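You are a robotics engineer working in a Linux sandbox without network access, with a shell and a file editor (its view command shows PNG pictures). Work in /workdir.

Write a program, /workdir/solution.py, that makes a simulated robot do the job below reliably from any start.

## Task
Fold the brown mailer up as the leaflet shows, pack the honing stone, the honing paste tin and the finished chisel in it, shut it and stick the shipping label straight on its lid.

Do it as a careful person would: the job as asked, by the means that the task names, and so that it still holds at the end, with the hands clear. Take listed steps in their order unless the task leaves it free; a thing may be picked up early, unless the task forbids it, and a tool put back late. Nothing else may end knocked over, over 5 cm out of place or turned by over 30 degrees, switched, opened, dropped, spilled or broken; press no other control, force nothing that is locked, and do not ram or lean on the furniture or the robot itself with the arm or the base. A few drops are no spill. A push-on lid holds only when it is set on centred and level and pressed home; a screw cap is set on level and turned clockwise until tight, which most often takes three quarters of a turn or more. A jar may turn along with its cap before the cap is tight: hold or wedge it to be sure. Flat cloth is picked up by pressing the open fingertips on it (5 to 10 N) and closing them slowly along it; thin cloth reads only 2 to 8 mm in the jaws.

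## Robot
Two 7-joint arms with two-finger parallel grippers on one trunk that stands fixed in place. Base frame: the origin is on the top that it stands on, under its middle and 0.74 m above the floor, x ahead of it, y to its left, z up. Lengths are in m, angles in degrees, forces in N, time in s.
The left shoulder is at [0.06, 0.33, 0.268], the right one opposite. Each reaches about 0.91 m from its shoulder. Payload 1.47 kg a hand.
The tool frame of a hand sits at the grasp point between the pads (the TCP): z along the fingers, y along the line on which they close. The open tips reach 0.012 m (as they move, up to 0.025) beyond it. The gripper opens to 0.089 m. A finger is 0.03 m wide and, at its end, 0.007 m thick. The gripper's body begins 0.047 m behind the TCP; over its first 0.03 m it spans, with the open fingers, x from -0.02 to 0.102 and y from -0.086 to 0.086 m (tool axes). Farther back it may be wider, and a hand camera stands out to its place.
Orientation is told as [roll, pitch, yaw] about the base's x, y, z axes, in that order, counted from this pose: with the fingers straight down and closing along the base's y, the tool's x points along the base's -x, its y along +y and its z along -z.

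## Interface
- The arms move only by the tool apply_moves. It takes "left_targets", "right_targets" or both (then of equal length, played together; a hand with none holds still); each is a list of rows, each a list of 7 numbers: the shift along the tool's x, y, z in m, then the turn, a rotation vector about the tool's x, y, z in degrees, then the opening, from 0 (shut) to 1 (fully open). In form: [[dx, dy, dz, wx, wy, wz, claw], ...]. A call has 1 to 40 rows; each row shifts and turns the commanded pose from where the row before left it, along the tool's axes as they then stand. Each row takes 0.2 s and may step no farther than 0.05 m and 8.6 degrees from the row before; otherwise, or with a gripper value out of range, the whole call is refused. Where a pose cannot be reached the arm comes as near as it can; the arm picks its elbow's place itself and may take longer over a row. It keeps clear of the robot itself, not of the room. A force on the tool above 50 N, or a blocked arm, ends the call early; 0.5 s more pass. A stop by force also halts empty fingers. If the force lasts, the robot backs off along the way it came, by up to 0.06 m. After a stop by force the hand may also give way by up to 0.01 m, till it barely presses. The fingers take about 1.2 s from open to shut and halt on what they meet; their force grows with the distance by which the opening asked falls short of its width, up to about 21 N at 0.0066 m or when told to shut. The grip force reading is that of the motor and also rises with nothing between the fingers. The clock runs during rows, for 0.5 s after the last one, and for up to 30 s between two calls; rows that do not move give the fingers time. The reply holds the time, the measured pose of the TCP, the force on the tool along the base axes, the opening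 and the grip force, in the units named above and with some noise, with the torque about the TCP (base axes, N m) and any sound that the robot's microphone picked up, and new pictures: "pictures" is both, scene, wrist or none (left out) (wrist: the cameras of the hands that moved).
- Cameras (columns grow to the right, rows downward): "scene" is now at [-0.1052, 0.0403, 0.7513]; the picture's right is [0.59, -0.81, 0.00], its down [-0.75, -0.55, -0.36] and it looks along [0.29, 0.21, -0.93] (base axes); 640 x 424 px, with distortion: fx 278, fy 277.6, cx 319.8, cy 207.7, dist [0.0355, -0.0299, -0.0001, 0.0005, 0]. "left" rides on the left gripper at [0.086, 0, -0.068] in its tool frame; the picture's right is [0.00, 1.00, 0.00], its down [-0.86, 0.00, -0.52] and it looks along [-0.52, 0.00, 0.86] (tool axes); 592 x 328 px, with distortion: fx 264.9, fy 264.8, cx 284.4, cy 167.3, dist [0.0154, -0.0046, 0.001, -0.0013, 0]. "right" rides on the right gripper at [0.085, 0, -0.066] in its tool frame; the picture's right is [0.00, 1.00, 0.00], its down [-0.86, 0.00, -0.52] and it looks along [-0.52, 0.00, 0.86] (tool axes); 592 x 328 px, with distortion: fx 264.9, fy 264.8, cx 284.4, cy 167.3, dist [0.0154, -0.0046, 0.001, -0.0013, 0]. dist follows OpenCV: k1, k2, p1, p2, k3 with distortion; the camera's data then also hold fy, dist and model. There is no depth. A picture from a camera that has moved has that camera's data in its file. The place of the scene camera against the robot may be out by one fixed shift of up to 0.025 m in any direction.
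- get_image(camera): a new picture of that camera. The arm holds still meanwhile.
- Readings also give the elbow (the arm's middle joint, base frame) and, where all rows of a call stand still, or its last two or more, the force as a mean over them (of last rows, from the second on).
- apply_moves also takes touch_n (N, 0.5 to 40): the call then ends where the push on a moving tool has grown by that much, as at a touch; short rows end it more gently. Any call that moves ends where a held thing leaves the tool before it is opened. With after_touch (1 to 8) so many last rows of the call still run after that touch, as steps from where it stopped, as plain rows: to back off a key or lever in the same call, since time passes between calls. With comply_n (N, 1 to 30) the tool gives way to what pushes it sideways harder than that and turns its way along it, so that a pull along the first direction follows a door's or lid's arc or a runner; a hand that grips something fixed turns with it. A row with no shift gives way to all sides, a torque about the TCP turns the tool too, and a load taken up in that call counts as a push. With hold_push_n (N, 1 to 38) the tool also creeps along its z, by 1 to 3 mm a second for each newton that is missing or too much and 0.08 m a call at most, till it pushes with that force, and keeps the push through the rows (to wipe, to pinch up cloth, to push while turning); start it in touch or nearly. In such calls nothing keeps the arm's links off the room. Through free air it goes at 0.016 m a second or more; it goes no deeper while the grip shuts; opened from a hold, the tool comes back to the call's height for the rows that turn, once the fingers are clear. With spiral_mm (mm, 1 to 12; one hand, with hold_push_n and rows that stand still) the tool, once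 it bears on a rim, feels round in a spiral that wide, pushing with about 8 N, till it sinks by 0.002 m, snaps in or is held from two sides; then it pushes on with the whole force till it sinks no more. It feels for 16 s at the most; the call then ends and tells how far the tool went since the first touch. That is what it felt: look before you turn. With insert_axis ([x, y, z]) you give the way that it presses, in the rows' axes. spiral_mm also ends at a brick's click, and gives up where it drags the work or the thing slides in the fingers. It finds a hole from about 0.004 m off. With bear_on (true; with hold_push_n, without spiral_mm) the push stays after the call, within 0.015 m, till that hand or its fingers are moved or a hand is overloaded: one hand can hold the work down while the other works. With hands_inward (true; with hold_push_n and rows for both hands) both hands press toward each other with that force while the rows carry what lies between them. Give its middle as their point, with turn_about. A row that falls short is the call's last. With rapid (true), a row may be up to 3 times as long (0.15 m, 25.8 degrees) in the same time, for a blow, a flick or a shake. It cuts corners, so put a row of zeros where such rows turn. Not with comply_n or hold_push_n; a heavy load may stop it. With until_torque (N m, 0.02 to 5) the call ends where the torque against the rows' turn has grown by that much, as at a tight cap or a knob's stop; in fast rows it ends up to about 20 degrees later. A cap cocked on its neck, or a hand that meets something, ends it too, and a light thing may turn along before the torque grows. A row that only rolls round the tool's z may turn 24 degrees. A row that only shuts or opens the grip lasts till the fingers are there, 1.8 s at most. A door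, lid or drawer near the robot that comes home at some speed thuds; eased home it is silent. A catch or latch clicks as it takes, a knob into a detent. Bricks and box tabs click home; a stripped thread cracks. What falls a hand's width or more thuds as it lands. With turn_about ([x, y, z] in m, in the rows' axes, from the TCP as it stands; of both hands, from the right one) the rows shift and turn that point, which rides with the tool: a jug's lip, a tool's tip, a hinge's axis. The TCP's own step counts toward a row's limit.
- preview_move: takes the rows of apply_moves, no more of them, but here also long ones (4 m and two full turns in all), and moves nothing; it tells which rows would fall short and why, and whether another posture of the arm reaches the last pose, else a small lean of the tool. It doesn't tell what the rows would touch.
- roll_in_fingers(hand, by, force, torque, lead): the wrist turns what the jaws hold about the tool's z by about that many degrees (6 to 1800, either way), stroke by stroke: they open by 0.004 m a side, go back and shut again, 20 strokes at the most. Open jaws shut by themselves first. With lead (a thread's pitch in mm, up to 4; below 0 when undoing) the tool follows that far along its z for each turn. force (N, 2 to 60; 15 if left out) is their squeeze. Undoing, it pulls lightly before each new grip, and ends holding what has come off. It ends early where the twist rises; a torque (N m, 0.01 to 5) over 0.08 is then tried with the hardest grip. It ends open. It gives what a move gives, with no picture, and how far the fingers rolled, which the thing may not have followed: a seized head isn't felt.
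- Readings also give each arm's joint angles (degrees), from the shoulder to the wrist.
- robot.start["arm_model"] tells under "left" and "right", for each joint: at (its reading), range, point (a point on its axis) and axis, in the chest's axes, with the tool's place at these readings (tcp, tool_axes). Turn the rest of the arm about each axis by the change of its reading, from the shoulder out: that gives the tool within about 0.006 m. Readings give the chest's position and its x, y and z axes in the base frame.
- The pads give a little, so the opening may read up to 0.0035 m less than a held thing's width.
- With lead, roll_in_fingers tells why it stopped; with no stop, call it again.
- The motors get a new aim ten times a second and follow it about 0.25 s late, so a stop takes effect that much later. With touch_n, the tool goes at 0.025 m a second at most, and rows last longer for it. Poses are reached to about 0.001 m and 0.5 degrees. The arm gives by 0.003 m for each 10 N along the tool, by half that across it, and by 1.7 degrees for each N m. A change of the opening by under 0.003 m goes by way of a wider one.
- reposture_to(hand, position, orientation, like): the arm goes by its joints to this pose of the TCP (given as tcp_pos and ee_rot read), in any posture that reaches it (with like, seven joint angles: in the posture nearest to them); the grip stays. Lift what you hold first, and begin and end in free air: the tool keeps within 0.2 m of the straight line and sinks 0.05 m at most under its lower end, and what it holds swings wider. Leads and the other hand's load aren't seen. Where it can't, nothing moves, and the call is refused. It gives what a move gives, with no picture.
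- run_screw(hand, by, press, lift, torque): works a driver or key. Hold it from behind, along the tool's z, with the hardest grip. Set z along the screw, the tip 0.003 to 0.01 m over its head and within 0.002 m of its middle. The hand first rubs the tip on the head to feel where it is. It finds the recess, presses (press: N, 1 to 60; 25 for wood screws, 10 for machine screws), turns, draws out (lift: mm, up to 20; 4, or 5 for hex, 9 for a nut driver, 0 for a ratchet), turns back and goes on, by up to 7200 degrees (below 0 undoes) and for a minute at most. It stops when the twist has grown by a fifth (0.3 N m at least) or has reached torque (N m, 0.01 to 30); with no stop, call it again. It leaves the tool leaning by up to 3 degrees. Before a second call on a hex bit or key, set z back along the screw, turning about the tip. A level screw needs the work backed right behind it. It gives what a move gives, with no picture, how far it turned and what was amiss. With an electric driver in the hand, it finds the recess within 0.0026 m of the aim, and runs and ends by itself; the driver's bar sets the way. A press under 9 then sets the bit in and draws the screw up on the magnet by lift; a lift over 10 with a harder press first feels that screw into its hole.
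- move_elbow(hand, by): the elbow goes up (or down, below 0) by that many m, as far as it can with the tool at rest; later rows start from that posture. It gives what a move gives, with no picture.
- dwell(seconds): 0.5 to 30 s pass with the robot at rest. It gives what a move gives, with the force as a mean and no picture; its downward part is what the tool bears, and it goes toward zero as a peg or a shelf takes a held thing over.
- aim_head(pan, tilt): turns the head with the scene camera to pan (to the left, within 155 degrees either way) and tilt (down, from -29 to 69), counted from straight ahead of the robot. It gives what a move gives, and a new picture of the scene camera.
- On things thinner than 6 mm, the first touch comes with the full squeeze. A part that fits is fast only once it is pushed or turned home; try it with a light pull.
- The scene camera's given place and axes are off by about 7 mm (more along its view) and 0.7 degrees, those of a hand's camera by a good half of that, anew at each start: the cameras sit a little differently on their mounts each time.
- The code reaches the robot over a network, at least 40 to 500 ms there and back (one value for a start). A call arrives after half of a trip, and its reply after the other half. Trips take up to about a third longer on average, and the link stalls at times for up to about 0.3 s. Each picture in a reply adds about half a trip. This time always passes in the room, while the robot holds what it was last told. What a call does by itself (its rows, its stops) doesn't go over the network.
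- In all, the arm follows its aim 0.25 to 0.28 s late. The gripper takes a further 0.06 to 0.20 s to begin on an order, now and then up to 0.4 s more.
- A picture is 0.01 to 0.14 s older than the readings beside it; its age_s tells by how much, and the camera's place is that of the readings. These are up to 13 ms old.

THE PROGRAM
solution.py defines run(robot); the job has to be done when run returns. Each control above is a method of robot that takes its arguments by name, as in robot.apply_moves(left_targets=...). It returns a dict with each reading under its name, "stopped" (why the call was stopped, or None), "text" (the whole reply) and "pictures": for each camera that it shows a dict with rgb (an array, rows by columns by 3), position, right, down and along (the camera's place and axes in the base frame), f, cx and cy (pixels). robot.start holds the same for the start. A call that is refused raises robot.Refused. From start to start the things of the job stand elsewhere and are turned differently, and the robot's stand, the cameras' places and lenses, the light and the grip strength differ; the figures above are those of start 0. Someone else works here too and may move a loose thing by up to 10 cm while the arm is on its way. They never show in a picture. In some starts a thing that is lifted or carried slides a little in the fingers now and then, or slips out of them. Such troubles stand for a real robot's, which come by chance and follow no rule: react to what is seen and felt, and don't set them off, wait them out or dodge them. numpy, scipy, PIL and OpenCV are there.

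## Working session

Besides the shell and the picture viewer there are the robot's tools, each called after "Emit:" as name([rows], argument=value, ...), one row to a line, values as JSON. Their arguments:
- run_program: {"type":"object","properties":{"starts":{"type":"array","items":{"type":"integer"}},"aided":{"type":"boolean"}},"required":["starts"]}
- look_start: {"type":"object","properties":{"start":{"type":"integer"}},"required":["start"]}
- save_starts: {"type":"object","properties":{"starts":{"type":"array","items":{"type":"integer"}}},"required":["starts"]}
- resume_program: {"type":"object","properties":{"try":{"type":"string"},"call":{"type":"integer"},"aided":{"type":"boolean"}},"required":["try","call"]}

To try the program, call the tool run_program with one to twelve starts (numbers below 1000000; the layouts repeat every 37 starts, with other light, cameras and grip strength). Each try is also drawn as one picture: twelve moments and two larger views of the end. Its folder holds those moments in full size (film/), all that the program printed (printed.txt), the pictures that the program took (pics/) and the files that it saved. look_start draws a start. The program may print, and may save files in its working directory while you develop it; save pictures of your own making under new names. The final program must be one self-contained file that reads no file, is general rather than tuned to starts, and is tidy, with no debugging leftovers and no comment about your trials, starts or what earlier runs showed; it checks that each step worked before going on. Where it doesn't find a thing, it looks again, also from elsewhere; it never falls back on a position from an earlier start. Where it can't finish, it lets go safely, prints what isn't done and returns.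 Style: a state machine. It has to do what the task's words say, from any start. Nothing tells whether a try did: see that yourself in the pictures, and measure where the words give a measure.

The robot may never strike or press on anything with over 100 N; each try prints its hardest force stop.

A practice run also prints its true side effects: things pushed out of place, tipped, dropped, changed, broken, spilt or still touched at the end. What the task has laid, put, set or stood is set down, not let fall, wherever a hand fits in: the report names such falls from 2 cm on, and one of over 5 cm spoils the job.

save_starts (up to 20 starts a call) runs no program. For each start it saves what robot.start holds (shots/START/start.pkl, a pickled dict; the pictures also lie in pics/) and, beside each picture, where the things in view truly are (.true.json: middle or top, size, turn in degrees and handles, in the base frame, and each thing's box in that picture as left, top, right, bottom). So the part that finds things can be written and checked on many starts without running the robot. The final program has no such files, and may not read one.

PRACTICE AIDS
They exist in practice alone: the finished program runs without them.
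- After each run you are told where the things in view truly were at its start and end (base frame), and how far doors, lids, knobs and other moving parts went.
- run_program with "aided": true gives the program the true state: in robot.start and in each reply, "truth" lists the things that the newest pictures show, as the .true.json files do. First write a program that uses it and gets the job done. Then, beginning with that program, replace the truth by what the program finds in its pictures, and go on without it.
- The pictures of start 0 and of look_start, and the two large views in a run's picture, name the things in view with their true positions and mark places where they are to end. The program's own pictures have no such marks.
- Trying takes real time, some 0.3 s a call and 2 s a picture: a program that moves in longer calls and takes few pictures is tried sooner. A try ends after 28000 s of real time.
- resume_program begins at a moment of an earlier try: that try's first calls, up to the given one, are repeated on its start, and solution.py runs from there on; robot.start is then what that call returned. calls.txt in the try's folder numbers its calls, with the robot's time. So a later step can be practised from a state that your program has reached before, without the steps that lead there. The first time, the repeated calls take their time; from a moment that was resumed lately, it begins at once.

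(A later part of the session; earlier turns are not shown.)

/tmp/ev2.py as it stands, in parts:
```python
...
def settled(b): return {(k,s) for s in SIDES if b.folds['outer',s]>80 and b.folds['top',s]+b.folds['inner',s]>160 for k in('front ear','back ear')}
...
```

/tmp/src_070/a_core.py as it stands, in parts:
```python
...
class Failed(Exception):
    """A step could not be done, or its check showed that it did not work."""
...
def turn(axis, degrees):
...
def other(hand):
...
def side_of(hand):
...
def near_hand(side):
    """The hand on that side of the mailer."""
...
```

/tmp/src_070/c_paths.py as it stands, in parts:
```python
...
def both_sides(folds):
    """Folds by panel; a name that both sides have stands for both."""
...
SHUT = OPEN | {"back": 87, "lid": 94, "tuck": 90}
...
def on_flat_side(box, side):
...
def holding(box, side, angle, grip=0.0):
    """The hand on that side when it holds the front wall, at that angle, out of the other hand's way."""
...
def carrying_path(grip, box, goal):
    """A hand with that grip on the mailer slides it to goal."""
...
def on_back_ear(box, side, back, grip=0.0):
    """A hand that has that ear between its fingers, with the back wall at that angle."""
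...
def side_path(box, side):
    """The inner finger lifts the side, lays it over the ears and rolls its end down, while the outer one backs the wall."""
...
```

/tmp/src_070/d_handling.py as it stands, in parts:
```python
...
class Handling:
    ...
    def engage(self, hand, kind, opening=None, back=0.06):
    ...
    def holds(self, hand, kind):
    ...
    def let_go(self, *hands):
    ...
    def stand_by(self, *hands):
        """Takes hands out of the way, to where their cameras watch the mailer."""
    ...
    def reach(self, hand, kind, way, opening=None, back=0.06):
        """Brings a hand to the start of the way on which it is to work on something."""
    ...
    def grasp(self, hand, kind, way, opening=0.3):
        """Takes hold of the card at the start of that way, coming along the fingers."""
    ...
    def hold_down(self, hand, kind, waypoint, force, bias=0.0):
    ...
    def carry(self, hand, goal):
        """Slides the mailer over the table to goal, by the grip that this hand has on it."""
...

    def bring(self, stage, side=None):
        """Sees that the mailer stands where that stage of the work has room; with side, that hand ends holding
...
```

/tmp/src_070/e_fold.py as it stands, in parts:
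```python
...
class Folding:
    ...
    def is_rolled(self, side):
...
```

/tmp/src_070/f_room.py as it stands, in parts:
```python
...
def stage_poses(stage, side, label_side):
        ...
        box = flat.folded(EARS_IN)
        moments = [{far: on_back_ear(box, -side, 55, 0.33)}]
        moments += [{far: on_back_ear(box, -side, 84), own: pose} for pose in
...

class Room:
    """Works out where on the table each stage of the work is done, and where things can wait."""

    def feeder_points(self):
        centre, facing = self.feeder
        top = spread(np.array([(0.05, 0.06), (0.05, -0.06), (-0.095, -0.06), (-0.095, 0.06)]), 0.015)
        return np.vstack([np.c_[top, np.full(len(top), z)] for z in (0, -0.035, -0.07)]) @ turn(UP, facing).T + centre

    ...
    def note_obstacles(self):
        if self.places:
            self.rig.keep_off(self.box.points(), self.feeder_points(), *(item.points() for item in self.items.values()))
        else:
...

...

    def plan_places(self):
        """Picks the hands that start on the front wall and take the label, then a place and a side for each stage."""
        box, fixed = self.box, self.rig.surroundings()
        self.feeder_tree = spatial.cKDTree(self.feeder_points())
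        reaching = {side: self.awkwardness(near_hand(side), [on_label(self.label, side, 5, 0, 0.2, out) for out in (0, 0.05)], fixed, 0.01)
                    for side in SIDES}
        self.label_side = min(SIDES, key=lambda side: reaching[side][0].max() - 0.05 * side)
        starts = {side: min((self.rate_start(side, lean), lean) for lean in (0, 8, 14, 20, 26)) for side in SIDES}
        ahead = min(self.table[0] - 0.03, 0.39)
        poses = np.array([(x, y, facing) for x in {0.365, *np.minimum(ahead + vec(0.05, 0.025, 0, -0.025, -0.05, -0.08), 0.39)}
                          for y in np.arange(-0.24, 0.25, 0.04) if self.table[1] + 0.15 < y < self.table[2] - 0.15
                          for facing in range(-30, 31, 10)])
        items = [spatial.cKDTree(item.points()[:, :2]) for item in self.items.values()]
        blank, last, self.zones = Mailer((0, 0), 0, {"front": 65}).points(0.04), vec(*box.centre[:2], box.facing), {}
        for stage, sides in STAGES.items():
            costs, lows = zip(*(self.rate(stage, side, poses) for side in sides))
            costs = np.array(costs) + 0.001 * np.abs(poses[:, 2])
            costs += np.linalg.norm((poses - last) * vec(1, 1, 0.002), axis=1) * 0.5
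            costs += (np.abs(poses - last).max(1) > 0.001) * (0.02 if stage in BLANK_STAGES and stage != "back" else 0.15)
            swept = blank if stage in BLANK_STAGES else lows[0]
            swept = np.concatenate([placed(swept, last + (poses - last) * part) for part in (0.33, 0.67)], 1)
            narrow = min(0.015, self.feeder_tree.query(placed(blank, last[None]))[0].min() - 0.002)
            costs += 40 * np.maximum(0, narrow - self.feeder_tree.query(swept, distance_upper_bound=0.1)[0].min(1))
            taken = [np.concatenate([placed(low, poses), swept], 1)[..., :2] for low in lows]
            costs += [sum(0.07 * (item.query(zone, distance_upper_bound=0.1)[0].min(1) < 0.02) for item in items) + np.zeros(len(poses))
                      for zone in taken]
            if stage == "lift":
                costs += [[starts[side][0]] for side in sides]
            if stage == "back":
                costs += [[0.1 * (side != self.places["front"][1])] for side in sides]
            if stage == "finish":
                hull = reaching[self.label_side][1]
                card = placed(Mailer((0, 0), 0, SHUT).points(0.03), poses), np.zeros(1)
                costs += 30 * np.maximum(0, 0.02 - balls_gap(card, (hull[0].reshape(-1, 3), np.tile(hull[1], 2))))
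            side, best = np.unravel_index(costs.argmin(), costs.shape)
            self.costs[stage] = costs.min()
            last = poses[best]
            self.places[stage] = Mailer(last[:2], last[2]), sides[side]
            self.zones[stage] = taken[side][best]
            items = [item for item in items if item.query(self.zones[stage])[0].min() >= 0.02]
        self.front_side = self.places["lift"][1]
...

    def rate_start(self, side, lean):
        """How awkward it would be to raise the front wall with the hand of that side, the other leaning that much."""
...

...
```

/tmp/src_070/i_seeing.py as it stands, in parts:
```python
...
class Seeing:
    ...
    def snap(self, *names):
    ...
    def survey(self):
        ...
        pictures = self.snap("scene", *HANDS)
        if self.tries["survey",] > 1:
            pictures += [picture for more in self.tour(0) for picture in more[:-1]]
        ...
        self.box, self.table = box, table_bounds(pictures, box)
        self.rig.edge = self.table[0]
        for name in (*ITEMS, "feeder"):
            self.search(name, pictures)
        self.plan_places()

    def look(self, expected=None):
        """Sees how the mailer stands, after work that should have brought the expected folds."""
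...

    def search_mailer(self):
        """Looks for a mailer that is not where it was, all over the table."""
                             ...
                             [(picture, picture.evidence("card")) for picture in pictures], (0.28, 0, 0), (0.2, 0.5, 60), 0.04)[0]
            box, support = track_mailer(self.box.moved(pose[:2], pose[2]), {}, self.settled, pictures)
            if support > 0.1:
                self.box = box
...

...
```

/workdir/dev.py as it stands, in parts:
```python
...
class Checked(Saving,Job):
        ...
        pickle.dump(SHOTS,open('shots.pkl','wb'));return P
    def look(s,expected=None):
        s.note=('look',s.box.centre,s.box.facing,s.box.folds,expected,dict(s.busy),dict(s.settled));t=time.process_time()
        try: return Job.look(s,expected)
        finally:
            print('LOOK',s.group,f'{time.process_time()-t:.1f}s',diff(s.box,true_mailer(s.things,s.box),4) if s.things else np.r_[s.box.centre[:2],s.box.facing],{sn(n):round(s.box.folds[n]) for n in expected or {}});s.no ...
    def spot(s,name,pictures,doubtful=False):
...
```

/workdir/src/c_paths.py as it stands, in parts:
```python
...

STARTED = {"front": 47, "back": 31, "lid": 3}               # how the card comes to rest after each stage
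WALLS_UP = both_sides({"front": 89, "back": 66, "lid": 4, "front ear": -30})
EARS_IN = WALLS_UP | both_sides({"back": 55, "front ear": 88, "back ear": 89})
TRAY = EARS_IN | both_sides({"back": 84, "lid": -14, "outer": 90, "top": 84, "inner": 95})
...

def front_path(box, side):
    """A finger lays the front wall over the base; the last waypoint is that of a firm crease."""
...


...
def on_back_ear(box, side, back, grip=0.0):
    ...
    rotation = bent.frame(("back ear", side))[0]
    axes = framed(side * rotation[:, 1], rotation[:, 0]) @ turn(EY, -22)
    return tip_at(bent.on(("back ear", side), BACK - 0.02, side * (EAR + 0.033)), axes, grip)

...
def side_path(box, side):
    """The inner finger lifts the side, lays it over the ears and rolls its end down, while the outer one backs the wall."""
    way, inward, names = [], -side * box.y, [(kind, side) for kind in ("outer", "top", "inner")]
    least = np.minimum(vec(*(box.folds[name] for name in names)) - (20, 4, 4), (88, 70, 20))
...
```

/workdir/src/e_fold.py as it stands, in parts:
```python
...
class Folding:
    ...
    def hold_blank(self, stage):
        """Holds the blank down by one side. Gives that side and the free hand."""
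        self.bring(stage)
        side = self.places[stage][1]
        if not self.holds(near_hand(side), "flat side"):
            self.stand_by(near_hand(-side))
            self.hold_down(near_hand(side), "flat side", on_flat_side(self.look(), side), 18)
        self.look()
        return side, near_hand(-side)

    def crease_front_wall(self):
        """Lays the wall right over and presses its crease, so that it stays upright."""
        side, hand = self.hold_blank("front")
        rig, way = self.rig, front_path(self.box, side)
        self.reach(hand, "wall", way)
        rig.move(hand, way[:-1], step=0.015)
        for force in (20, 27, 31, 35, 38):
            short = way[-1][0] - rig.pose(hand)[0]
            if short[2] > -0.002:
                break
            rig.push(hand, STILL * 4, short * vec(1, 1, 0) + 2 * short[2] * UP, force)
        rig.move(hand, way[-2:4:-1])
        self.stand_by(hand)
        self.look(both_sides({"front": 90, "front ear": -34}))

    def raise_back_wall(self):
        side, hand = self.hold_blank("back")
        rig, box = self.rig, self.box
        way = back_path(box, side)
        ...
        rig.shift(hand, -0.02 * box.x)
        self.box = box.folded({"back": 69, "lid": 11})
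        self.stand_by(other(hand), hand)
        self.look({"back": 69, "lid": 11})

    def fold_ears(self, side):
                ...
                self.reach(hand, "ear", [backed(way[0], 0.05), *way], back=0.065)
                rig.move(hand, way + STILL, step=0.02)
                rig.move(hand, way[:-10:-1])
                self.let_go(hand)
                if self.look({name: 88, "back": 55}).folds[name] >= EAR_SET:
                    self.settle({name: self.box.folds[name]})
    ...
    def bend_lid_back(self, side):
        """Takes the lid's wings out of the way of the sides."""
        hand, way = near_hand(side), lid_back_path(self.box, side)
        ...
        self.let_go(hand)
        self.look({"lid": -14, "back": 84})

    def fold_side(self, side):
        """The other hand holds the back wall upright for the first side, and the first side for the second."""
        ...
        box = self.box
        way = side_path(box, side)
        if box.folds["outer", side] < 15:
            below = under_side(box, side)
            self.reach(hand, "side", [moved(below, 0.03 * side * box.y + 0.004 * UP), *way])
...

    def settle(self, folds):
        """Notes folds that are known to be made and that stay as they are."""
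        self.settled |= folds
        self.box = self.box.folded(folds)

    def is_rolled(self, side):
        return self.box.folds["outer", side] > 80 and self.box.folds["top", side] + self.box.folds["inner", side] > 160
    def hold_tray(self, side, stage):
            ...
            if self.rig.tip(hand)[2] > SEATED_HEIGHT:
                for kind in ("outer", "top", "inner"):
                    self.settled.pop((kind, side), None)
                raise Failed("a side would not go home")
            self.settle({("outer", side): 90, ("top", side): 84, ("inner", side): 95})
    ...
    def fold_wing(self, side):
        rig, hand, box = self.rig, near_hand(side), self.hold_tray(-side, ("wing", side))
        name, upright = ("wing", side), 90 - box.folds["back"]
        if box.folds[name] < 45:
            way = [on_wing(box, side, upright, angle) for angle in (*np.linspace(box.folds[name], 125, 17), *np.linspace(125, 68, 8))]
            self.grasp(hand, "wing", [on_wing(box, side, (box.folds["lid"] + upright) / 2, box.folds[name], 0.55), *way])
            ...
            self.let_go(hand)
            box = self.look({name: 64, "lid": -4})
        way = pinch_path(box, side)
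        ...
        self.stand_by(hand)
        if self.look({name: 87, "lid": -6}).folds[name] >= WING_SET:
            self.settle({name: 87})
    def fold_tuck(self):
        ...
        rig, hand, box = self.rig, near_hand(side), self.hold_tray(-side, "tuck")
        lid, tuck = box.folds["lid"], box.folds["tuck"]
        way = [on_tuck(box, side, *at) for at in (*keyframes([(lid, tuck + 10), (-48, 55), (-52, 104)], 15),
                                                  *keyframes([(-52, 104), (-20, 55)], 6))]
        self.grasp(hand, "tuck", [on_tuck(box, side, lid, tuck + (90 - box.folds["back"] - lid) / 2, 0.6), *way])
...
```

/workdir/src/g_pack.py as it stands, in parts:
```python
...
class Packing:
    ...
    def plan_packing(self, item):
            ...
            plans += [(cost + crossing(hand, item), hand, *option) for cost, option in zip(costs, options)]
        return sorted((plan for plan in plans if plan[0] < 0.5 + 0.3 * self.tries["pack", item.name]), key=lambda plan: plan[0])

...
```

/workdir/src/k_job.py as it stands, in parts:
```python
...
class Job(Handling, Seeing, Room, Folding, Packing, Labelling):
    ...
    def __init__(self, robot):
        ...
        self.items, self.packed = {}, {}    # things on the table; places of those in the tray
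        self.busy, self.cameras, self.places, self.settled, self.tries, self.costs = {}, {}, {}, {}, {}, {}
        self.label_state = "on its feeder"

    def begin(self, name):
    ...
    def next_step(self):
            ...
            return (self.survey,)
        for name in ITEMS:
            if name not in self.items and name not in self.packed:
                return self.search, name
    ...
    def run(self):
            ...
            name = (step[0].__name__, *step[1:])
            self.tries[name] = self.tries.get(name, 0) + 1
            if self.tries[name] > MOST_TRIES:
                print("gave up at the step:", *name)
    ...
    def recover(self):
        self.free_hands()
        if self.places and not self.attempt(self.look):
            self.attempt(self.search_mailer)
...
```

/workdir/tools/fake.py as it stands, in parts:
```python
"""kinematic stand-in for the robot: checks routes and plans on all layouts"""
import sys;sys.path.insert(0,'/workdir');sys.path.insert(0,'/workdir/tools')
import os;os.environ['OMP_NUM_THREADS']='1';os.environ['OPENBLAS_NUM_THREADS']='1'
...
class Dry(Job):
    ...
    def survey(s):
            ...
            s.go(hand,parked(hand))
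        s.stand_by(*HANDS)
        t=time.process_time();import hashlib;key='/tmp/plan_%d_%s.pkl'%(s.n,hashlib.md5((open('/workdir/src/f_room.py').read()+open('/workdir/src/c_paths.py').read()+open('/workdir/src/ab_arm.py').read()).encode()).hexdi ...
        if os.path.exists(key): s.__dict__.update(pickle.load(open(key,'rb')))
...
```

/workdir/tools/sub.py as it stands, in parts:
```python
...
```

```bash
cd /workdir; cat > /tmp/e5.py <<'EOF'
import sys;sys.path.insert(0,'/workdir/tools')
from sub import sub
# seeing
s=open('/workdir/src/i_seeing.py').read()
a=s.index('    def look(self');b=s.index('    def search_mailer(')
s=s[:a]+'''    def observe(self, expected):
        """Sees how the mailer stands, after work that should have brought the expected folds, and if things were moved."""
        self.unsettle(*expected)
        before, pictures = self.box.folded(self.settled), self.snap("scene", *HANDS)
        may_tip = before.folds["back"] > 10 and not any(self.is_rolled(side) for side in SIDES)
        box, support = track_mailer(before, expected, self.settled, pictures, may_tip)
        self.box = box if support > 0.06 else before.folded(expected)
        if self.box is not box:
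            raise Failed("the mailer is not seen as it should be")
        if box.folds["lid"] < 30:
            for name in [*self.items, *self.packed]:
                self.spot(name, pictures, doubtful=True)
        self.note_obstacles()

    def look(self, expected=None):
        """Observes in the course of a step, which ends here if the mailer has tipped over or got away."""
        before = self.box
        self.observe(expected or {})
        box, pressing = self.box, any(self.holds(hand, kind) for hand in HANDS for kind in ("base", "flat side", "side top"))
        if box.tipped:
            raise Failed("the mailer has tipped over backward")
        if pressing and np.linalg.norm(box.at(0, 0.1) - before.at(0, 0.1)) + 0.002 * abs(box.facing - before.facing) > 0.025:
            raise Failed("the mailer has moved under the holding hand")
        return box

    def settle(self, folds):
        """Notes folds that are known, and that stay as they are till they are worked on."""
        self.settled |= folds
        self.box = self.box.folded(folds)

    def unsettle(self, *names):
        self.settled = {name: fold for name, fold in self.settled.items() if name not in names}

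'''+s[b:]
s=s.replace('''self.settled, pictures)
            if support > 0.1:''','''self.settled, pictures, self.box.folds["back"] > 10)
            if support > 0.12:''')
s=s.replace('''        self.rig.edge = self.table[0]
''','''        self.rig.edge = self.table[0]
        self.settle({name: 0 for name in box.folds if name not in ("front", "back", "lid")})
''')
open('/workdir/src/i_seeing.py','w').write(s)
# paths
sub('c_paths','rotation[:, 0]) @ turn(EY, -22)','rotation[:, 0]) @ turn(EY, -31)')
sub('c_paths','''def front_path(box, side):''','''def righting_path(box, side):
    """The same hand brings a mailer that has tipped over back down by that side."""
    axes, clear = on_flat_side(box, side)[1], 1 + 22 / box.folds["back"]
    return [box.rocked(part).against(("inner", side), 0.01, 0.195 * side, axes, face=1) for part in np.linspace(clear, 6 / box.folds["back"], 8)]


def front_path(box, side):''')
sub('c_paths','"back": 55, "front ear": 88','"back": 52, "front ear": 88')
# handling
s=open('/workdir/src/d_handling.py').read()
a=s.index('    def bring(self')
s=s[:a]+'''    def astray(self, stage):
        """Whether the mailer is off the place where that stage of the work has room; a second try is stricter."""
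        goal, slack = self.places[stage][0], 1 if self.try_number == 1 else 0.35
        return np.linalg.norm(goal.centre - self.box.centre) > 0.02 * slack or abs(goal.facing - self.box.facing) > 5 * slack

    def bring(self, stage, side=None):
        """Sees that the mailer stands at the place for that stage; with side, that hand ends holding its front wall."""
        goal, box = self.places[stage][0], self.box
        if side is None and not self.astray(stage):
            return
        grips = [hand for hand in HANDS if self.holds(hand, "front wall") or (side is None and self.holds(hand, "side wall"))]
        hand = near_hand(side) if side else grips[0] if grips else min(HANDS, key=lambda hand: self.awkwardness(
            hand, carrying_path(holding(box, side_of(hand), 89), box, goal), self.rig.surroundings(self.feeder_points()), 0.02)[0].max())
        if hand not in grips:
            if not self.holds(other(hand), "flat side"):
                self.stand_by(other(hand))
            self.let_go(hand)
            box = self.look()
            self.grasp(hand, "front wall", carrying_path(holding(box, side_of(hand), box.folds["front"], 0.4), box, goal), 0.4)
        self.stand_by(other(hand))
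        if hand not in grips:
            self.look()
        if self.astray(stage):
            self.carry(hand, goal)
'''
open('/workdir/src/d_handling.py','w').write(s)
# fold
sub('e_fold','''        self.bring(stage)
        side = self.places[stage][1]
        if not self.holds(near_hand(side), "flat side"):
            self.stand_by(near_hand(-side))
            self.hold_down(near_hand(side), "flat side", on_flat_side(self.look(), side), 18)
        self.look()
        return side, near_hand(-side)
''','''        side = self.places[stage][1]
        hand, holder = near_hand(-side), near_hand(side)
        if self.astray(stage):
            self.bring(stage, -side)
        if not self.holds(holder, "flat side"):
            if not self.holds(hand, "front wall"):
                self.stand_by(hand)
            self.hold_down(holder, "flat side", on_flat_side(self.look(), side), 18)
        self.stand_by(hand)
        self.look()
        return side, hand

    def right_mailer(self):
        """Brings the tipped mailer back down on its base, and goes on holding it."""
        stage = self.stages_left()[0]
        side = self.places[stage][1] * (1 if self.try_number % 2 else -1)
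        hand, way = near_hand(side), righting_path(self.box, side)
        self.stand_by(other(hand))
        self.reach(hand, "air", way)
        self.rig.move(hand, way, step=0.012)
        self.box = self.box.rocked(0)
        self.engage(hand, "flat side", back=0.05)
        self.rig.press(hand, 18)
        self.look()
''')
sub('e_fold','''        self.reach(hand, "wall", way)
        rig.move(hand, way[:-1], step=0.015)
''','''        self.reach(hand, "wall", way)
        self.unsettle(*both_sides({"front ear": 0}))
        rig.move(hand, way[:-1], step=0.015)
''')
sub('e_fold','''                rig.move(hand, way + STILL, step=0.02)
''','''                self.unsettle(name)
                rig.move(hand, way + STILL, step=0.02)
''')
sub('e_fold','{name: 88, "back": 55}','{name: 88, "back": 52}')
sub('e_fold','''        self.look({"lid": -14, "back": 84})
''','''        self.look({"lid": -14, "back": 84})
        self.carry(other(hand), self.places["sides"][0])
''')
sub('e_fold','''"""Takes the lid's wings out of the way of the sides."""''','''"""Takes the lid's wings out of the way of the sides. That slews the mailer, so the other hand sets it straight."""''')
sub('e_fold','''        way = side_path(box, side)
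        if box.folds["outer", side] < 15:''','''        way = side_path(box, side)
        self.unsettle(*side_panels(side))
        if box.folds["outer", side] < 15:''')
sub('e_fold','''    def settle(self, folds):
        """Notes folds that are known to be made and that stay as they are."""
        self.settled |= folds
        self.box = self.box.folded(folds)

''','')
sub('e_fold','''                for kind in ("outer", "top", "inner"):
                    self.settled.pop((kind, side), None)
''','''                self.unsettle(*side_panels(side))
''')
sub('c_paths','''    way, inward, names = [], -side * box.y, [(kind, side) for kind in ("outer", "top", "inner")]''','''    way, inward, names = [], -side * box.y, side_panels(side)''')
sub('c_paths','''STARTED = {"front": 47, "back": 31, "lid": 3}  ''','''def side_panels(side):
    return [(kind, side) for kind in ("outer", "top", "inner")]


STARTED = {"front": 47, "back": 24, "lid": 8}  ''')
sub('e_fold','''        name, upright = ("wing", side), 90 - box.folds["back"]
''','''        name, upright = ("wing", side), 90 - box.folds["back"]
        self.unsettle(name)
''')
sub('e_fold','''        lid, tuck = box.folds["lid"], box.folds["tuck"]
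''','''        lid, tuck = box.folds["lid"], box.folds["tuck"]
        self.unsettle("tuck")
''')
sub('e_fold','''self.look({"back": 69, "lid": 11})''','''self.look({"back": 66, "lid": 13})''')
sub('e_fold','''box.folded({"back": 69, "lid": 11})''','''box.folded({"back": 66, "lid": 13})''')
sub('e_fold','{name: 64, "lid": -4}','{name: 62, "lid": -1}')
sub('e_fold','{name: 87, "lid": -6}','{name: 85, "lid": -5}')
# job
sub('k_job','''        self.label_state = "on its feeder"
''','''        self.label_state, self.try_number = "on its feeder", 1
''')
sub('k_job','''        for name in ITEMS:
            if name not in self.items and name not in self.packed:''','''        if self.box.tipped:
            return (self.right_mailer,)
        for name in ITEMS:
            if name not in self.items and name not in self.packed:''')
sub('k_job','''            self.tries[name] = self.tries.get(name, 0) + 1
            if self.tries[name] > MOST_TRIES:''','''            self.try_number = self.tries[name] = self.tries.get(name, 0) + 1
            if self.try_number > MOST_TRIES:''')
sub('k_job','not self.attempt(self.look):','not self.attempt(self.observe, {}):')
sub('g_pack','0.3 * self.tries["pack", item.name]','0.3 * self.try_number')
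sub('i_seeing','self.tries["survey",] > 1','self.try_number > 1')
# room
sub('f_room','''self.rig.keep_off(self.box.points(), self.feeder_points(), *(item.points() for item in self.items.values()))''','''self.rig.keep_off(self.box.points(), self.feeder_points(), *(item.points() for item in self.items.values()),
                              hard=self.feeder_points(0.017))''')
sub('f_room','''    def feeder_points(self):
        centre, facing = self.feeder
        top = spread(np.array([(0.05, 0.06), (0.05, -0.06), (-0.095, -0.06), (-0.095, 0.06)]), 0.015)''','''    def feeder_points(self, front=0.05):
        """Points on the feeder, as far ahead as front: the label reaches beyond its body."""
        centre, facing = self.feeder
        top = spread(np.array([(front, 0.06), (front, -0.06), (-0.095, -0.06), (-0.095, 0.06)]), 0.015)''')
sub('f_room','''[{far: on_back_ear(box, -side, 55, 0.33)}]''','''[{far: on_back_ear(box, -side, 50, 0.33)}]''')
s=open('/workdir/src/f_room.py').read()
a=s.index('    def plan_places(self');b=s.index('    def rate_start(')
s=s[:a]+'''    def plan_places(self):
        """Picks the hand that takes the label, a place and a side for each stage, and the hands for the front wall."""
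        fixed, self.feeder_tree = self.rig.surroundings(), spatial.cKDTree(self.feeder_points())
        reaching = {side: self.awkwardness(near_hand(side), [on_label(self.label, side, 5, 0, 0.2, out) for out in (0, 0.05)], fixed, 0.01)
                    for side in SIDES}
        self.label_side = min(SIDES, key=lambda side: reaching[side][0].max() - 0.05 * side)
        starts = {side: min((self.rate_start(side, lean), lean) for lean in (0, 8, 14, 20, 26)) for side in SIDES}
        ahead = min(self.table[0] - 0.03, 0.39)
        poses = np.array([(x, y, facing) for x in {0.365, *np.minimum(ahead + vec(0.05, 0.025, 0, -0.025, -0.05, -0.08), 0.39)}
                          for y in np.arange(-0.24, 0.25, 0.04) if self.table[1] + 0.15 < y < self.table[2] - 0.15
                          for facing in range(-30, 31, 10)])
        costs, lows = {}, {}
        for stage, sides in STAGES.items():
            rated, lows[stage] = zip(*(self.rate(stage, side, poses) for side in sides))
            costs[stage] = np.array(rated) + 0.001 * np.abs(poses[:, 2])
        costs["lift"] += [[starts[side][0]] for side in SIDES]
        centres, radii = reaching[self.label_side][1]
        shut = spatial.cKDTree(Mailer((0, 0), 0, SHUT).points(0.03))
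        gaps = shut.query(seen_from(np.vstack(centres), poses), distance_upper_bound=0.1)[0] - np.tile(radii, 2)
        costs["finish"] += 30 * np.maximum(0, 0.02 - gaps.min(1))
        self.choose_places(poses, costs, lows)
        self.front_side = self.places["lift"][1]
        self.base_lean = starts[self.front_side][1]

    def choose_places(self, poses, costs, lows):
        """Stage by stage, the pose that is best with the way to it, the items in its way and all that comes after."""
        blank, last = Mailer((0, 0), 0, {"front": 65}).points(0.04), vec(*self.box.centre[:2], self.box.facing)
        items, later = [item.points()[:, :2] @ np.eye(2, 3) for item in self.items.values()], costs_to_come(poses, costs)
        for stage, sides in STAGES.items():
            moving, ways = blank if stage in BLANK_STAGES else lows[stage][0], [last + (poses - last) * part for part in (0.33, 0.67)]
            narrow = min(0.015, self.feeder_tree.query(placed(blank, last[None]))[0].min() - 0.002)
            total = costs[stage] + moving_costs(stage, last, poses)
            total += 40 * np.maximum(0, narrow - np.min([
                self.feeder_tree.query(placed(moving, way), distance_upper_bound=0.02)[0].min(1) for way in ways], 0))
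            for item in items:
                swept = np.any([overlaps(moving, way, item) for way in ways], 0)
                total += [0.07 * (swept | overlaps(low, poses, item)) for low in lows[stage]]
            if stage == "back":
                total += [[SWAP * (side != self.places["front"][1])] for side in sides]
            side, best = np.unravel_index((total + later[stage]).argmin(), total.shape)
            self.costs[stage] = total[side, best]  #DEBUG
            last = poses[best]
            self.places[stage] = Mailer(last[:2], last[2]), sides[side]
            self.zones[stage] = np.vstack([placed(lows[stage][side], last[None])[0], *(placed(moving, way[[best]])[0] for way in ways)])[:, :2]
            items = [item for item in items if spatial.distance.cdist(item[:, :2], self.zones[stage]).min() >= 0.02]

'''+s[b:]
s=s.replace('''

class Room:''','''SWAP = 0.15                         # the cost of holding the blank by its other side for the second wall


def moving_costs(stage, first, second):
    """Of sliding the mailer between these poses before that stage; least where a hand holds it anyway."""
    distances = np.linalg.norm((second - first) * vec(1, 1, 0.002), axis=-1)
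    return 0.5 * distances + (distances > 0.001) * (0.3 if stage == "back" else 0.02 if stage in BLANK_STAGES else 0.15)


def costs_to_come(poses, costs):
    """For each stage and pose: the least that the stages after it will cost."""
    later, rest = {}, 0
    for stage in reversed(STAGES):
        later[stage], total = rest, costs[stage] + rest
        total = np.minimum(total, total.min(0) + SWAP) if stage == "back" else total.min(0)
        rest = (total[..., None, :] + moving_costs(stage, poses[:, None], poses)).min(-1)
    return later


def overlaps(points, poses, others):
    """At which of its poses a thing with these points comes close to the others, as seen from above."""
    return spatial.cKDTree(points[:, :2]).query(seen_from(others, poses)[..., :2], distance_upper_bound=0.02)[0].min(1) < 0.02


class Room:''',1)
open('/workdir/src/f_room.py','w').write(s)
sub('k_job','''self.busy, self.cameras, self.places, self.settled, self.tries, self.costs = {}, {}, {}, {}, {}, {}''','''self.busy, self.cameras, self.places, self.zones, self.settled, self.tries = {}, {}, {}, {}, {}, {}
        self.costs = {}  #DEBUG''')
sub('dev.py','''    def look(s,expected=None):''','''    def observe(s,expected):''')
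sub('dev.py','try: return Job.look(s,expected)','try: return Job.observe(s,expected)')
sub('dev.py',"for n in expected or {}});","for n in expected or {}},'TIPPED'*s.box.tipped);")
sub('tools/fake.py',"        s.stand_by(*HANDS)\n","        s.stand_by(*HANDS);s.settle({name: 0 for name in s.box.folds if name not in ('front','back','lid')})\n")
EOF
python /tmp/e5.py; sed -n 80,120p tools/fake.py; python tools/plan.py 070_start8 070_start17 070_start6 | cut -c1-330
```

```text
        if os.path.exists(key): s.__dict__.update(pickle.load(open(key,'rb')))
        else: s.plan_places();pickle.dump({k:getattr(s,k) for k in 'places costs zones feeder_tree label_side front_side base_lean'.split()},open(key,'wb'))
        if '-q' not in sys.argv: print(s.n,f'{time.process_time()-t:.0f}s',s.front_side,s.base_lean,s.label_side,plan_text(s),flush=True)
        if '-p' in sys.argv: raise SystemExit
def one(n):
    f=Fake(n);j=Dry(f);j.n=n;j.steps=[];t=time.process_time()
    if '-r' in sys.argv: j=pickle.load(open(f'/tmp/fake_{n}.pkl','rb'));f=j.rig.robot
    try: j.run();print('    ok',n,f'{f.t:.0f}s robot, {time.process_time()-t:.0f}s cpu, swings',getattr(f,'swings',0),[x[1][-5:] for x in j.steps if x[0]=='shift_aside'],flush=True)
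    except SystemExit: sys.stdout.flush()
    except Exception: print(n,traceback.format_exc()[-900:],flush=True)
Dry.__module__='fake';sys.modules['fake']=sys.modules[__name__]
if __name__=='__main__':
    import multiprocessing as mp
    ns=[int(a) for a in sys.argv[1:] if a[0]!='-'] or range(37)
    with mp.Pool(2) as p: p.map(one,ns,1)
070_start8 19.5 rss 96 139 1 0 1 li(0.36,0.16,10,s1,0.14) fr(0.36,0.12,-10,s-1,0.13) ba(0.36,0.12,-10,s-1,0.01) e(0.33,0.12,-10,s1,0.04) e(0.33,0.12,-10,s-1,0.04) si(0.31,0.12,-10,s1,0.10) w(0.31,0.12,-10,s1,0.14) w(0.31,0.12,0,s-1,0.27) tu(0.31,0.12,0,s1,0.00) fi(0.31,0.12,0,s1,0.01)
070_start17 21.9 rss 139 143 1 0 1 li(0.33,0.12,20,s1,0.12) fr(0.36,0.12,-10,s-1,0.06) ba(0.36,0.12,-10,s-1,0.01) e(0.33,0.08,-10,s1,0.15) e(0.33,0.12,10,s-1,0.06) si(0.31,0.12,-10,s1,0.11) w(0.31,0.12,-10,s1,0.14) w(0.31,0.12,0,s-1,0.27) tu(0.31,0.12,0,s1,0.00) fi(0.31,0.12,0,s1,0.01)
070_start6 23.4 rss 143 144 -1 8 1 li(0.36,-0.16,-10,s-1,0.17) fr(0.36,-0.16,10,s1,0.05) ba(0.36,-0.16,10,s1,0.07) e(0.33,-0.20,0,s1,0.05) e(0.33,-0.16,10,s-1,0.07) si(0.33,-0.16,0,s-1,0.08) w(0.33,-0.16,0,s1,0.20) w(0.28,-0.04,30,s-1,0.27) tu(0.28,-0.04,30,s-1,0.04) fi(0.28,-0.04,30,s-1,0.03)
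```

```bash
cd /workdir; time python tools/fake.py 26 17 2>&1 | cut -c1-400
```

```text
26 20s 1 0 1 li(0.33,0.12,10,s1,0.49) fr(0.31,0.12,-10,s-1,0.05) ba(0.33,0.04,-10,s-1,1.32) e(0.28,0.04,-20,s1,0.15) e(0.28,0.08,20,s-1,0.11) si(0.28,0.04,0,s1,0.10) w(0.23,0.04,-30,s1,0.33) w(0.23,-0.08,30,s-1,0.39) tu(0.23,-0.08,30,s-1,0.05) fi(0.26,0.12,0,s1,0.36)
17 22s 1 0 1 li(0.35,0.12,20,s1,0.13) fr(0.35,0.12,-10,s-1,0.06) ba(0.35,0.12,-10,s-1,0.06) e(0.33,0.08,-10,s1,0.16) e(0.33,0.12,10,s-1,0.06) si(0.30,0.12,-10,s1,0.11) w(0.30,0.12,-10,s1,0.15) w(0.30,0.12,0,s-1,0.28) tu(0.30,0.12,0,s1,0.00) fi(0.30,0.12,0,s1,0.01)
   elbow [-21. -15.  66. 162.  30.  27.  17.] [ 38.  -7.   0. 164.   0.  24.  38.]
    26 ('fold_wing', -1) no free way was found for the left hand ['fold_wing:236', 'hold_tray:222', 'bring:96'] 
    ok 17 758s robot, 70s cpu, swings 120 ['hisel']
real	1m12.021s
user	1m56.070s
sys	0m0.976s
```

```bash
cd /workdir; cat solution.py; rm -rf /tmp/src_071; cp -r src /tmp/src_071; (nice -n 19 python tools/fake.py > /tmp/fake_all.txt 2>&1 &)
```

```text
import sys
sys.path.insert(0,'/workdir')
from dev import *
def run(robot): Checked.drive(robot)
```

Emit:
run_program(starts=[45,49,38,48,50,65,69,43,54,63,62,93], aided=true)

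```text
start 45: the program ran to its end; ended at 513 s after 290 calls; force stops 0; side effects: none; picture: runs/071_start45/film.png
truly, at the start (base frame, m): brown mailer middle [0.231, 0.17, 0.002], turned 118.0 degrees; honing stone middle [0.13, -0.204, 0.009], turned 6.0 degrees; brown mailer inside top [0.227, 0.168, 0.003], turned 118.0 degrees; honing paste tin middle [0.28, -0.258, 0.009], turned 125.0 degrees; finished chisel middle [0.196, -0.118, 0.01], turned 174.0 degrees; shipping label middle [0.085, 0.523, 0.075], turned 109.0 degrees; brown mailer left inner wall middle [0.331, -0.014, 0.002], turned to 0.0 degrees (shut 90.0, open 0.0); brown mailer left front ear middle [0.375, 0.097, 0.002], turned to -0.0 degrees (shut 90.0, open 0.0); brown mailer left wall top middle [0.314, 0.016, 0.002], turned to 0.0 degrees (shut 90.0, open 0.0); brown mailer left outer wall middle [0.298, 0.047, 0.002], turned to 0.0 degrees (shut 90.0, open 0.0); brown mailer right front ear middle [0.248, 0.33, 0.002], turned to -0.0 degrees (shut 90.0, open 0.0); brown mailer left back ear middle [0.213, 0.01, 0.002], turned to 0.0 degrees (shut 90.0, open 0.0); brown mailer front wall middle [0.312, 0.214, 0.002], turned to 0.0 degrees (shut 90.0, open 0.0); brown mailer right outer wall middle [0.164, 0.293, 0.002], turned to 0.0 degrees (shut 90.0, open 0.0); brown mailer right wall top middle [0.148, 0.324, 0.002], turned to 0.0 degrees (shut 90.0, open 0.0); brown mailer right inner wall middle [0.131, 0.354, 0.002], turned to 0.0 degrees (shut 90.0, open 0.0)
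truly, at the end (base frame, m): brown mailer middle [0.303, 0.122, 0.002], turned 79.0 degrees; honing stone middle [0.13, -0.204, 0.009], turned 6.0 degrees; brown mailer inside top [0.299, 0.123, 0.003], turned 79.0 degrees; honing paste tin middle [0.28, -0.258, 0.009], turned 125.0 degrees; finished chisel middle [0.261, 0.52, 0.01], turned -135.0 degrees; shipping label middle [0.085, 0.523, 0.075], turned 109.0 degrees; brown mailer right lid wing middle [0.211, 0.262, 0.113], turned to 0.2 degrees (shut 90.0, open 0.0); brown mailer right front ear middle [0.356, 0.22, 0.032], turned to 86.2 degrees (shut 90.0, open 0.0); brown mailer left front ear middle [0.317, 0.011, 0.032], turned to 87.0 degrees (shut 90.0, open 0.0); brown mailer right back ear middle [0.275, 0.236, 0.04], turned to 86.5 degrees (shut 90.0, open 0.0); brown mailer right inner wall middle [0.342, 0.327, 0.002], turned to -0.0 degrees (shut 90.0, open 0.0); brown mailer right wall top middle [0.335, 0.294, 0.002], turned to 0.0 degrees (shut 90.0, open 0.0); brown mailer front wall middle [0.364, 0.11, 0.033], turned to 89.5 degrees (shut 90.0, open 0.0); brown mailer left lid wing middle [0.167, 0.025, 0.113], turned to 1.2 degrees (shut 90.0, open 0.0); brown mailer right outer wall middle [0.329, 0.259, 0.002], turned to 0.3 degrees (shut 90.0, open 0.0); brown mailer tuck flap middle [0.148, 0.151, 0.189], turned to -0.4 degrees (shut 90.0, open 0.0)
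truly, parts that move: brown mailer left inner wall turns from 90 (shut) to 0 (open) degrees: 0 at the start, 0 to 0.6 on the way, 0.3 at the end; brown mailer left front ear turns from 90 (shut) to 0 (open) degrees: -0 at the start, -58.5 to 87.3 on the way, 87 at the end; brown mailer left wall top turns from 90 (shut) to 0 (open) degrees: 0 at the start, -0.6 to 0 on the way, -0.4 at the end; brown mailer left outer wall turns from 90 (shut) to 0 (open) degrees: 0 at the start, -0.1 to 0.1 on the way, 0.1 at the end; brown mailer right front ear turns from 90 (shut) to 0 (open) degrees: -0 at the start, -58.5 to 165.5 on the way, 86.2 at the end; brown mailer left back ear turns from 90 (shut) to 0 (open) degrees: 0 at the start, -3.9 to 171.4 on the way, 69.3 at the end; brown mailer front wall turns from 90 (shut) to 0 (open) degrees: 0 at the start, 0 to 159 on the way, 89.5 at the end; brown mailer right outer wall turns from 90 (shut) to 0 (open) degrees: 0 at the start, 0 to 0.5 on the way, 0.3 at the end
calls 290 cpu 151 trouble: no free way was found for the left hand | trouble: a finger landed on the back ear | trouble: a finger landed on the back ear | trouble: a finger landed on the back ear | gave up at the step: fold_side 1 | not done: folding the mailer up | not done: packing the honing stone | not done: packing the honing paste tin | not done: packing the finished chisel | not done: shutting the lid | not

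start 49: the program ran to its end; ended at 1970 s after 791 calls; force stops 0; side effects: none; picture: runs/071_start49/film.png
truly, at the start (base frame, m): brown mailer middle [0.27, 0.108, 0.002], turned 91.0 degrees; honing stone middle [0.118, -0.136, 0.009], turned -94.0 degrees; brown mailer inside top [0.266, 0.108, 0.003], turned 91.0 degrees; honing paste tin middle [0.273, -0.35, 0.009], turned -53.0 degrees; finished chisel middle [0.355, -0.15, 0.01], turned -85.0 degrees; shipping label middle [0.258, 0.521, 0.075], turned 118.0 degrees; brown mailer right front ear middle [0.359, 0.242, 0.002], turned to -0.0 degrees (shut 90.0, open 0.0); brown mailer left front ear middle [0.364, -0.023, 0.002], turned to -0.0 degrees (shut 90.0, open 0.0); brown mailer front wall middle [0.363, 0.11, 0.002], turned to 0.0 degrees (shut 90.0, open 0.0); brown mailer right outer wall middle [0.268, 0.248, 0.002], turned to 0.0 degrees (shut 90.0, open 0.0); brown mailer left wall top middle [0.273, -0.067, 0.002], turned to 0.0 degrees (shut 90.0, open 0.0); brown mailer left inner wall middle [0.273, -0.101, 0.002], turned to 0.0 degrees (shut 90.0, open 0.0); brown mailer left outer wall middle [0.272, -0.032, 0.002], turned to 0.0 degrees (shut 90.0, open 0.0); brown mailer right wall top middle [0.267, 0.283, 0.002], turned to 0.0 degrees (shut 90.0, open 0.0); brown mailer right inner wall middle [0.266, 0.317, 0.002], turned to 0.0 degrees (shut 90.0, open 0.0); brown mailer left back ear middle [0.18, -0.026, 0.002], turned to 0.0 degrees (shut 90.0, open 0.0)
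truly, at the end (base frame, m): brown mailer middle [0.354, 0.164, 0.002], turned 92.0 degrees; honing stone middle [0.318, 0.118, 0.012], turned -87.0 degrees; brown mailer inside top [0.35, 0.164, 0.003], turned 92.0 degrees; honing paste tin middle [0.327, 0.196, 0.012], turned -51.0 degrees; finished chisel middle [0.367, 0.17, 0.013], turned 93.0 degrees; shipping label middle [0.258, 0.521, 0.075], turned 118.0 degrees; brown mailer left inner wall middle [0.359, 0.036, 0.063], turned to 64.8 degrees (shut 90.0, open 0.0); brown mailer right inner wall middle [0.349, 0.296, 0.067], turned to 70.3 degrees (shut 90.0, open 0.0); brown mailer left wall top middle [0.36, 0.008, 0.046], turned to 49.0 degrees (shut 90.0, open 0.0); brown mailer right wall top middle [0.348, 0.321, 0.046], turned to 34.5 degrees (shut 90.0, open 0.0); brown mailer left front ear middle [0.392, 0.059, 0.032], turned to 87.6 degrees (shut 90.0, open 0.0); brown mailer right front ear middle [0.384, 0.271, 0.032], turned to 87.5 degrees (shut 90.0, open 0.0); brown mailer left lid wing middle [0.24, 0.06, 0.117], turned to 85.3 degrees (shut 90.0, open 0.0); brown mailer left outer wall middle [0.359, 0.032, 0.022], turned to 40.7 degrees (shut 90.0, open 0.0); brown mailer right outer wall middle [0.349, 0.296, 0.022], turned to 40.8 degrees (shut 90.0, open 0.0); brown mailer right lid wing middle [0.232, 0.259, 0.117], turned to 84.1 degrees (shut 90.0, open 0.0)
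truly, parts that move: brown mailer right front ear turns from 90 (shut) to 0 (open) degrees: -0 at the start, -70.3 to 166 on the way, 87.5 at the end; brown mailer left front ear turns from 90 (shut) to 0 (open) degrees: -0 at the start, -70.3 to 166.6 on the way, 87.6 at the end; brown mailer front wall turns from 90 (shut) to 0 (open) degrees: 0 at the start, 0 to 161.9 on the way, 89.2 at the end; brown mailer right outer wall turns from 90 (shut) to 0 (open) degrees: 0 at the start, 0 to 90.4 on the way, 40.8 at the end; brown mailer left wall top turns from 90 (shut) to 0 (open) degrees: 0 at the start, -0.6 to 83.4 on the way, 49 at the end; brown mailer left inner wall turns from 90 (shut) to 0 (open) degrees: 0 at the start, 0 to 110.4 on the way, 64.8 at the end; brown mailer left outer wall turns from 90 (shut) to 0 (open) degrees: 0 at the start, -0.1 to 90.4 on the way, 40.7 at the end; brown mailer right wall top turns from 90 (shut) to 0 (open) degrees: 0 at the start, 0 to 60.6 on the way, 34.5 at the end
calls 791 cpu 920 trouble: no free way was found for the left hand | trouble: a finger landed on the back ear | trouble: a side would not roll in | trouble: the mailer is not seen as it should be | trouble: the mailer is not seen as it should be | trouble: the mailer was not found | trouble: the mailer is not seen as it should be | trouble: the mailer is not seen as it should be | trouble: the mailer was not found

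start 38: the program ran to its end; ended at 1093 s after 656 calls; force stops 0; side effects: none; picture: runs/071_start38/film.png
truly, at the start (base frame, m): brown mailer middle [0.235, 0.093, 0.002], turned 115.0 degrees; honing stone middle [0.304, -0.29, 0.009], turned -125.0 degrees; brown mailer inside top [0.231, 0.091, 0.003], turned 115.0 degrees; honing paste tin middle [0.372, -0.136, 0.011], turned -164.0 degrees; finished chisel middle [0.166, -0.137, 0.01], turned 13.0 degrees; shipping label middle [0.156, 0.507, 0.075], turned 119.0 degrees; brown mailer right front ear middle [0.263, 0.251, 0.002], turned to 0.0 degrees (shut 90.0, open 0.0); brown mailer left inner wall middle [0.322, -0.098, 0.002], turned to -0.0 degrees (shut 90.0, open 0.0); brown mailer front wall middle [0.319, 0.131, 0.002], turned to 0.0 degrees (shut 90.0, open 0.0); brown mailer left wall top middle [0.307, -0.066, 0.002], turned to -0.0 degrees (shut 90.0, open 0.0); brown mailer left outer wall middle [0.293, -0.035, 0.002], turned to 0.0 degrees (shut 90.0, open 0.0); brown mailer left front ear middle [0.373, 0.01, 0.002], turned to 0.0 degrees (shut 90.0, open 0.0); brown mailer left back ear middle [0.206, -0.066, 0.002], turned to 0.0 degrees (shut 90.0, open 0.0); brown mailer right outer wall middle [0.177, 0.22, 0.002], turned to 0.0 degrees (shut 90.0, open 0.0); brown mailer right wall top middle [0.162, 0.252, 0.002], turned to 0.0 degrees (shut 90.0, open 0.0); brown mailer right inner wall middle [0.148, 0.283, 0.002], turned to 0.0 degrees (shut 90.0, open 0.0)
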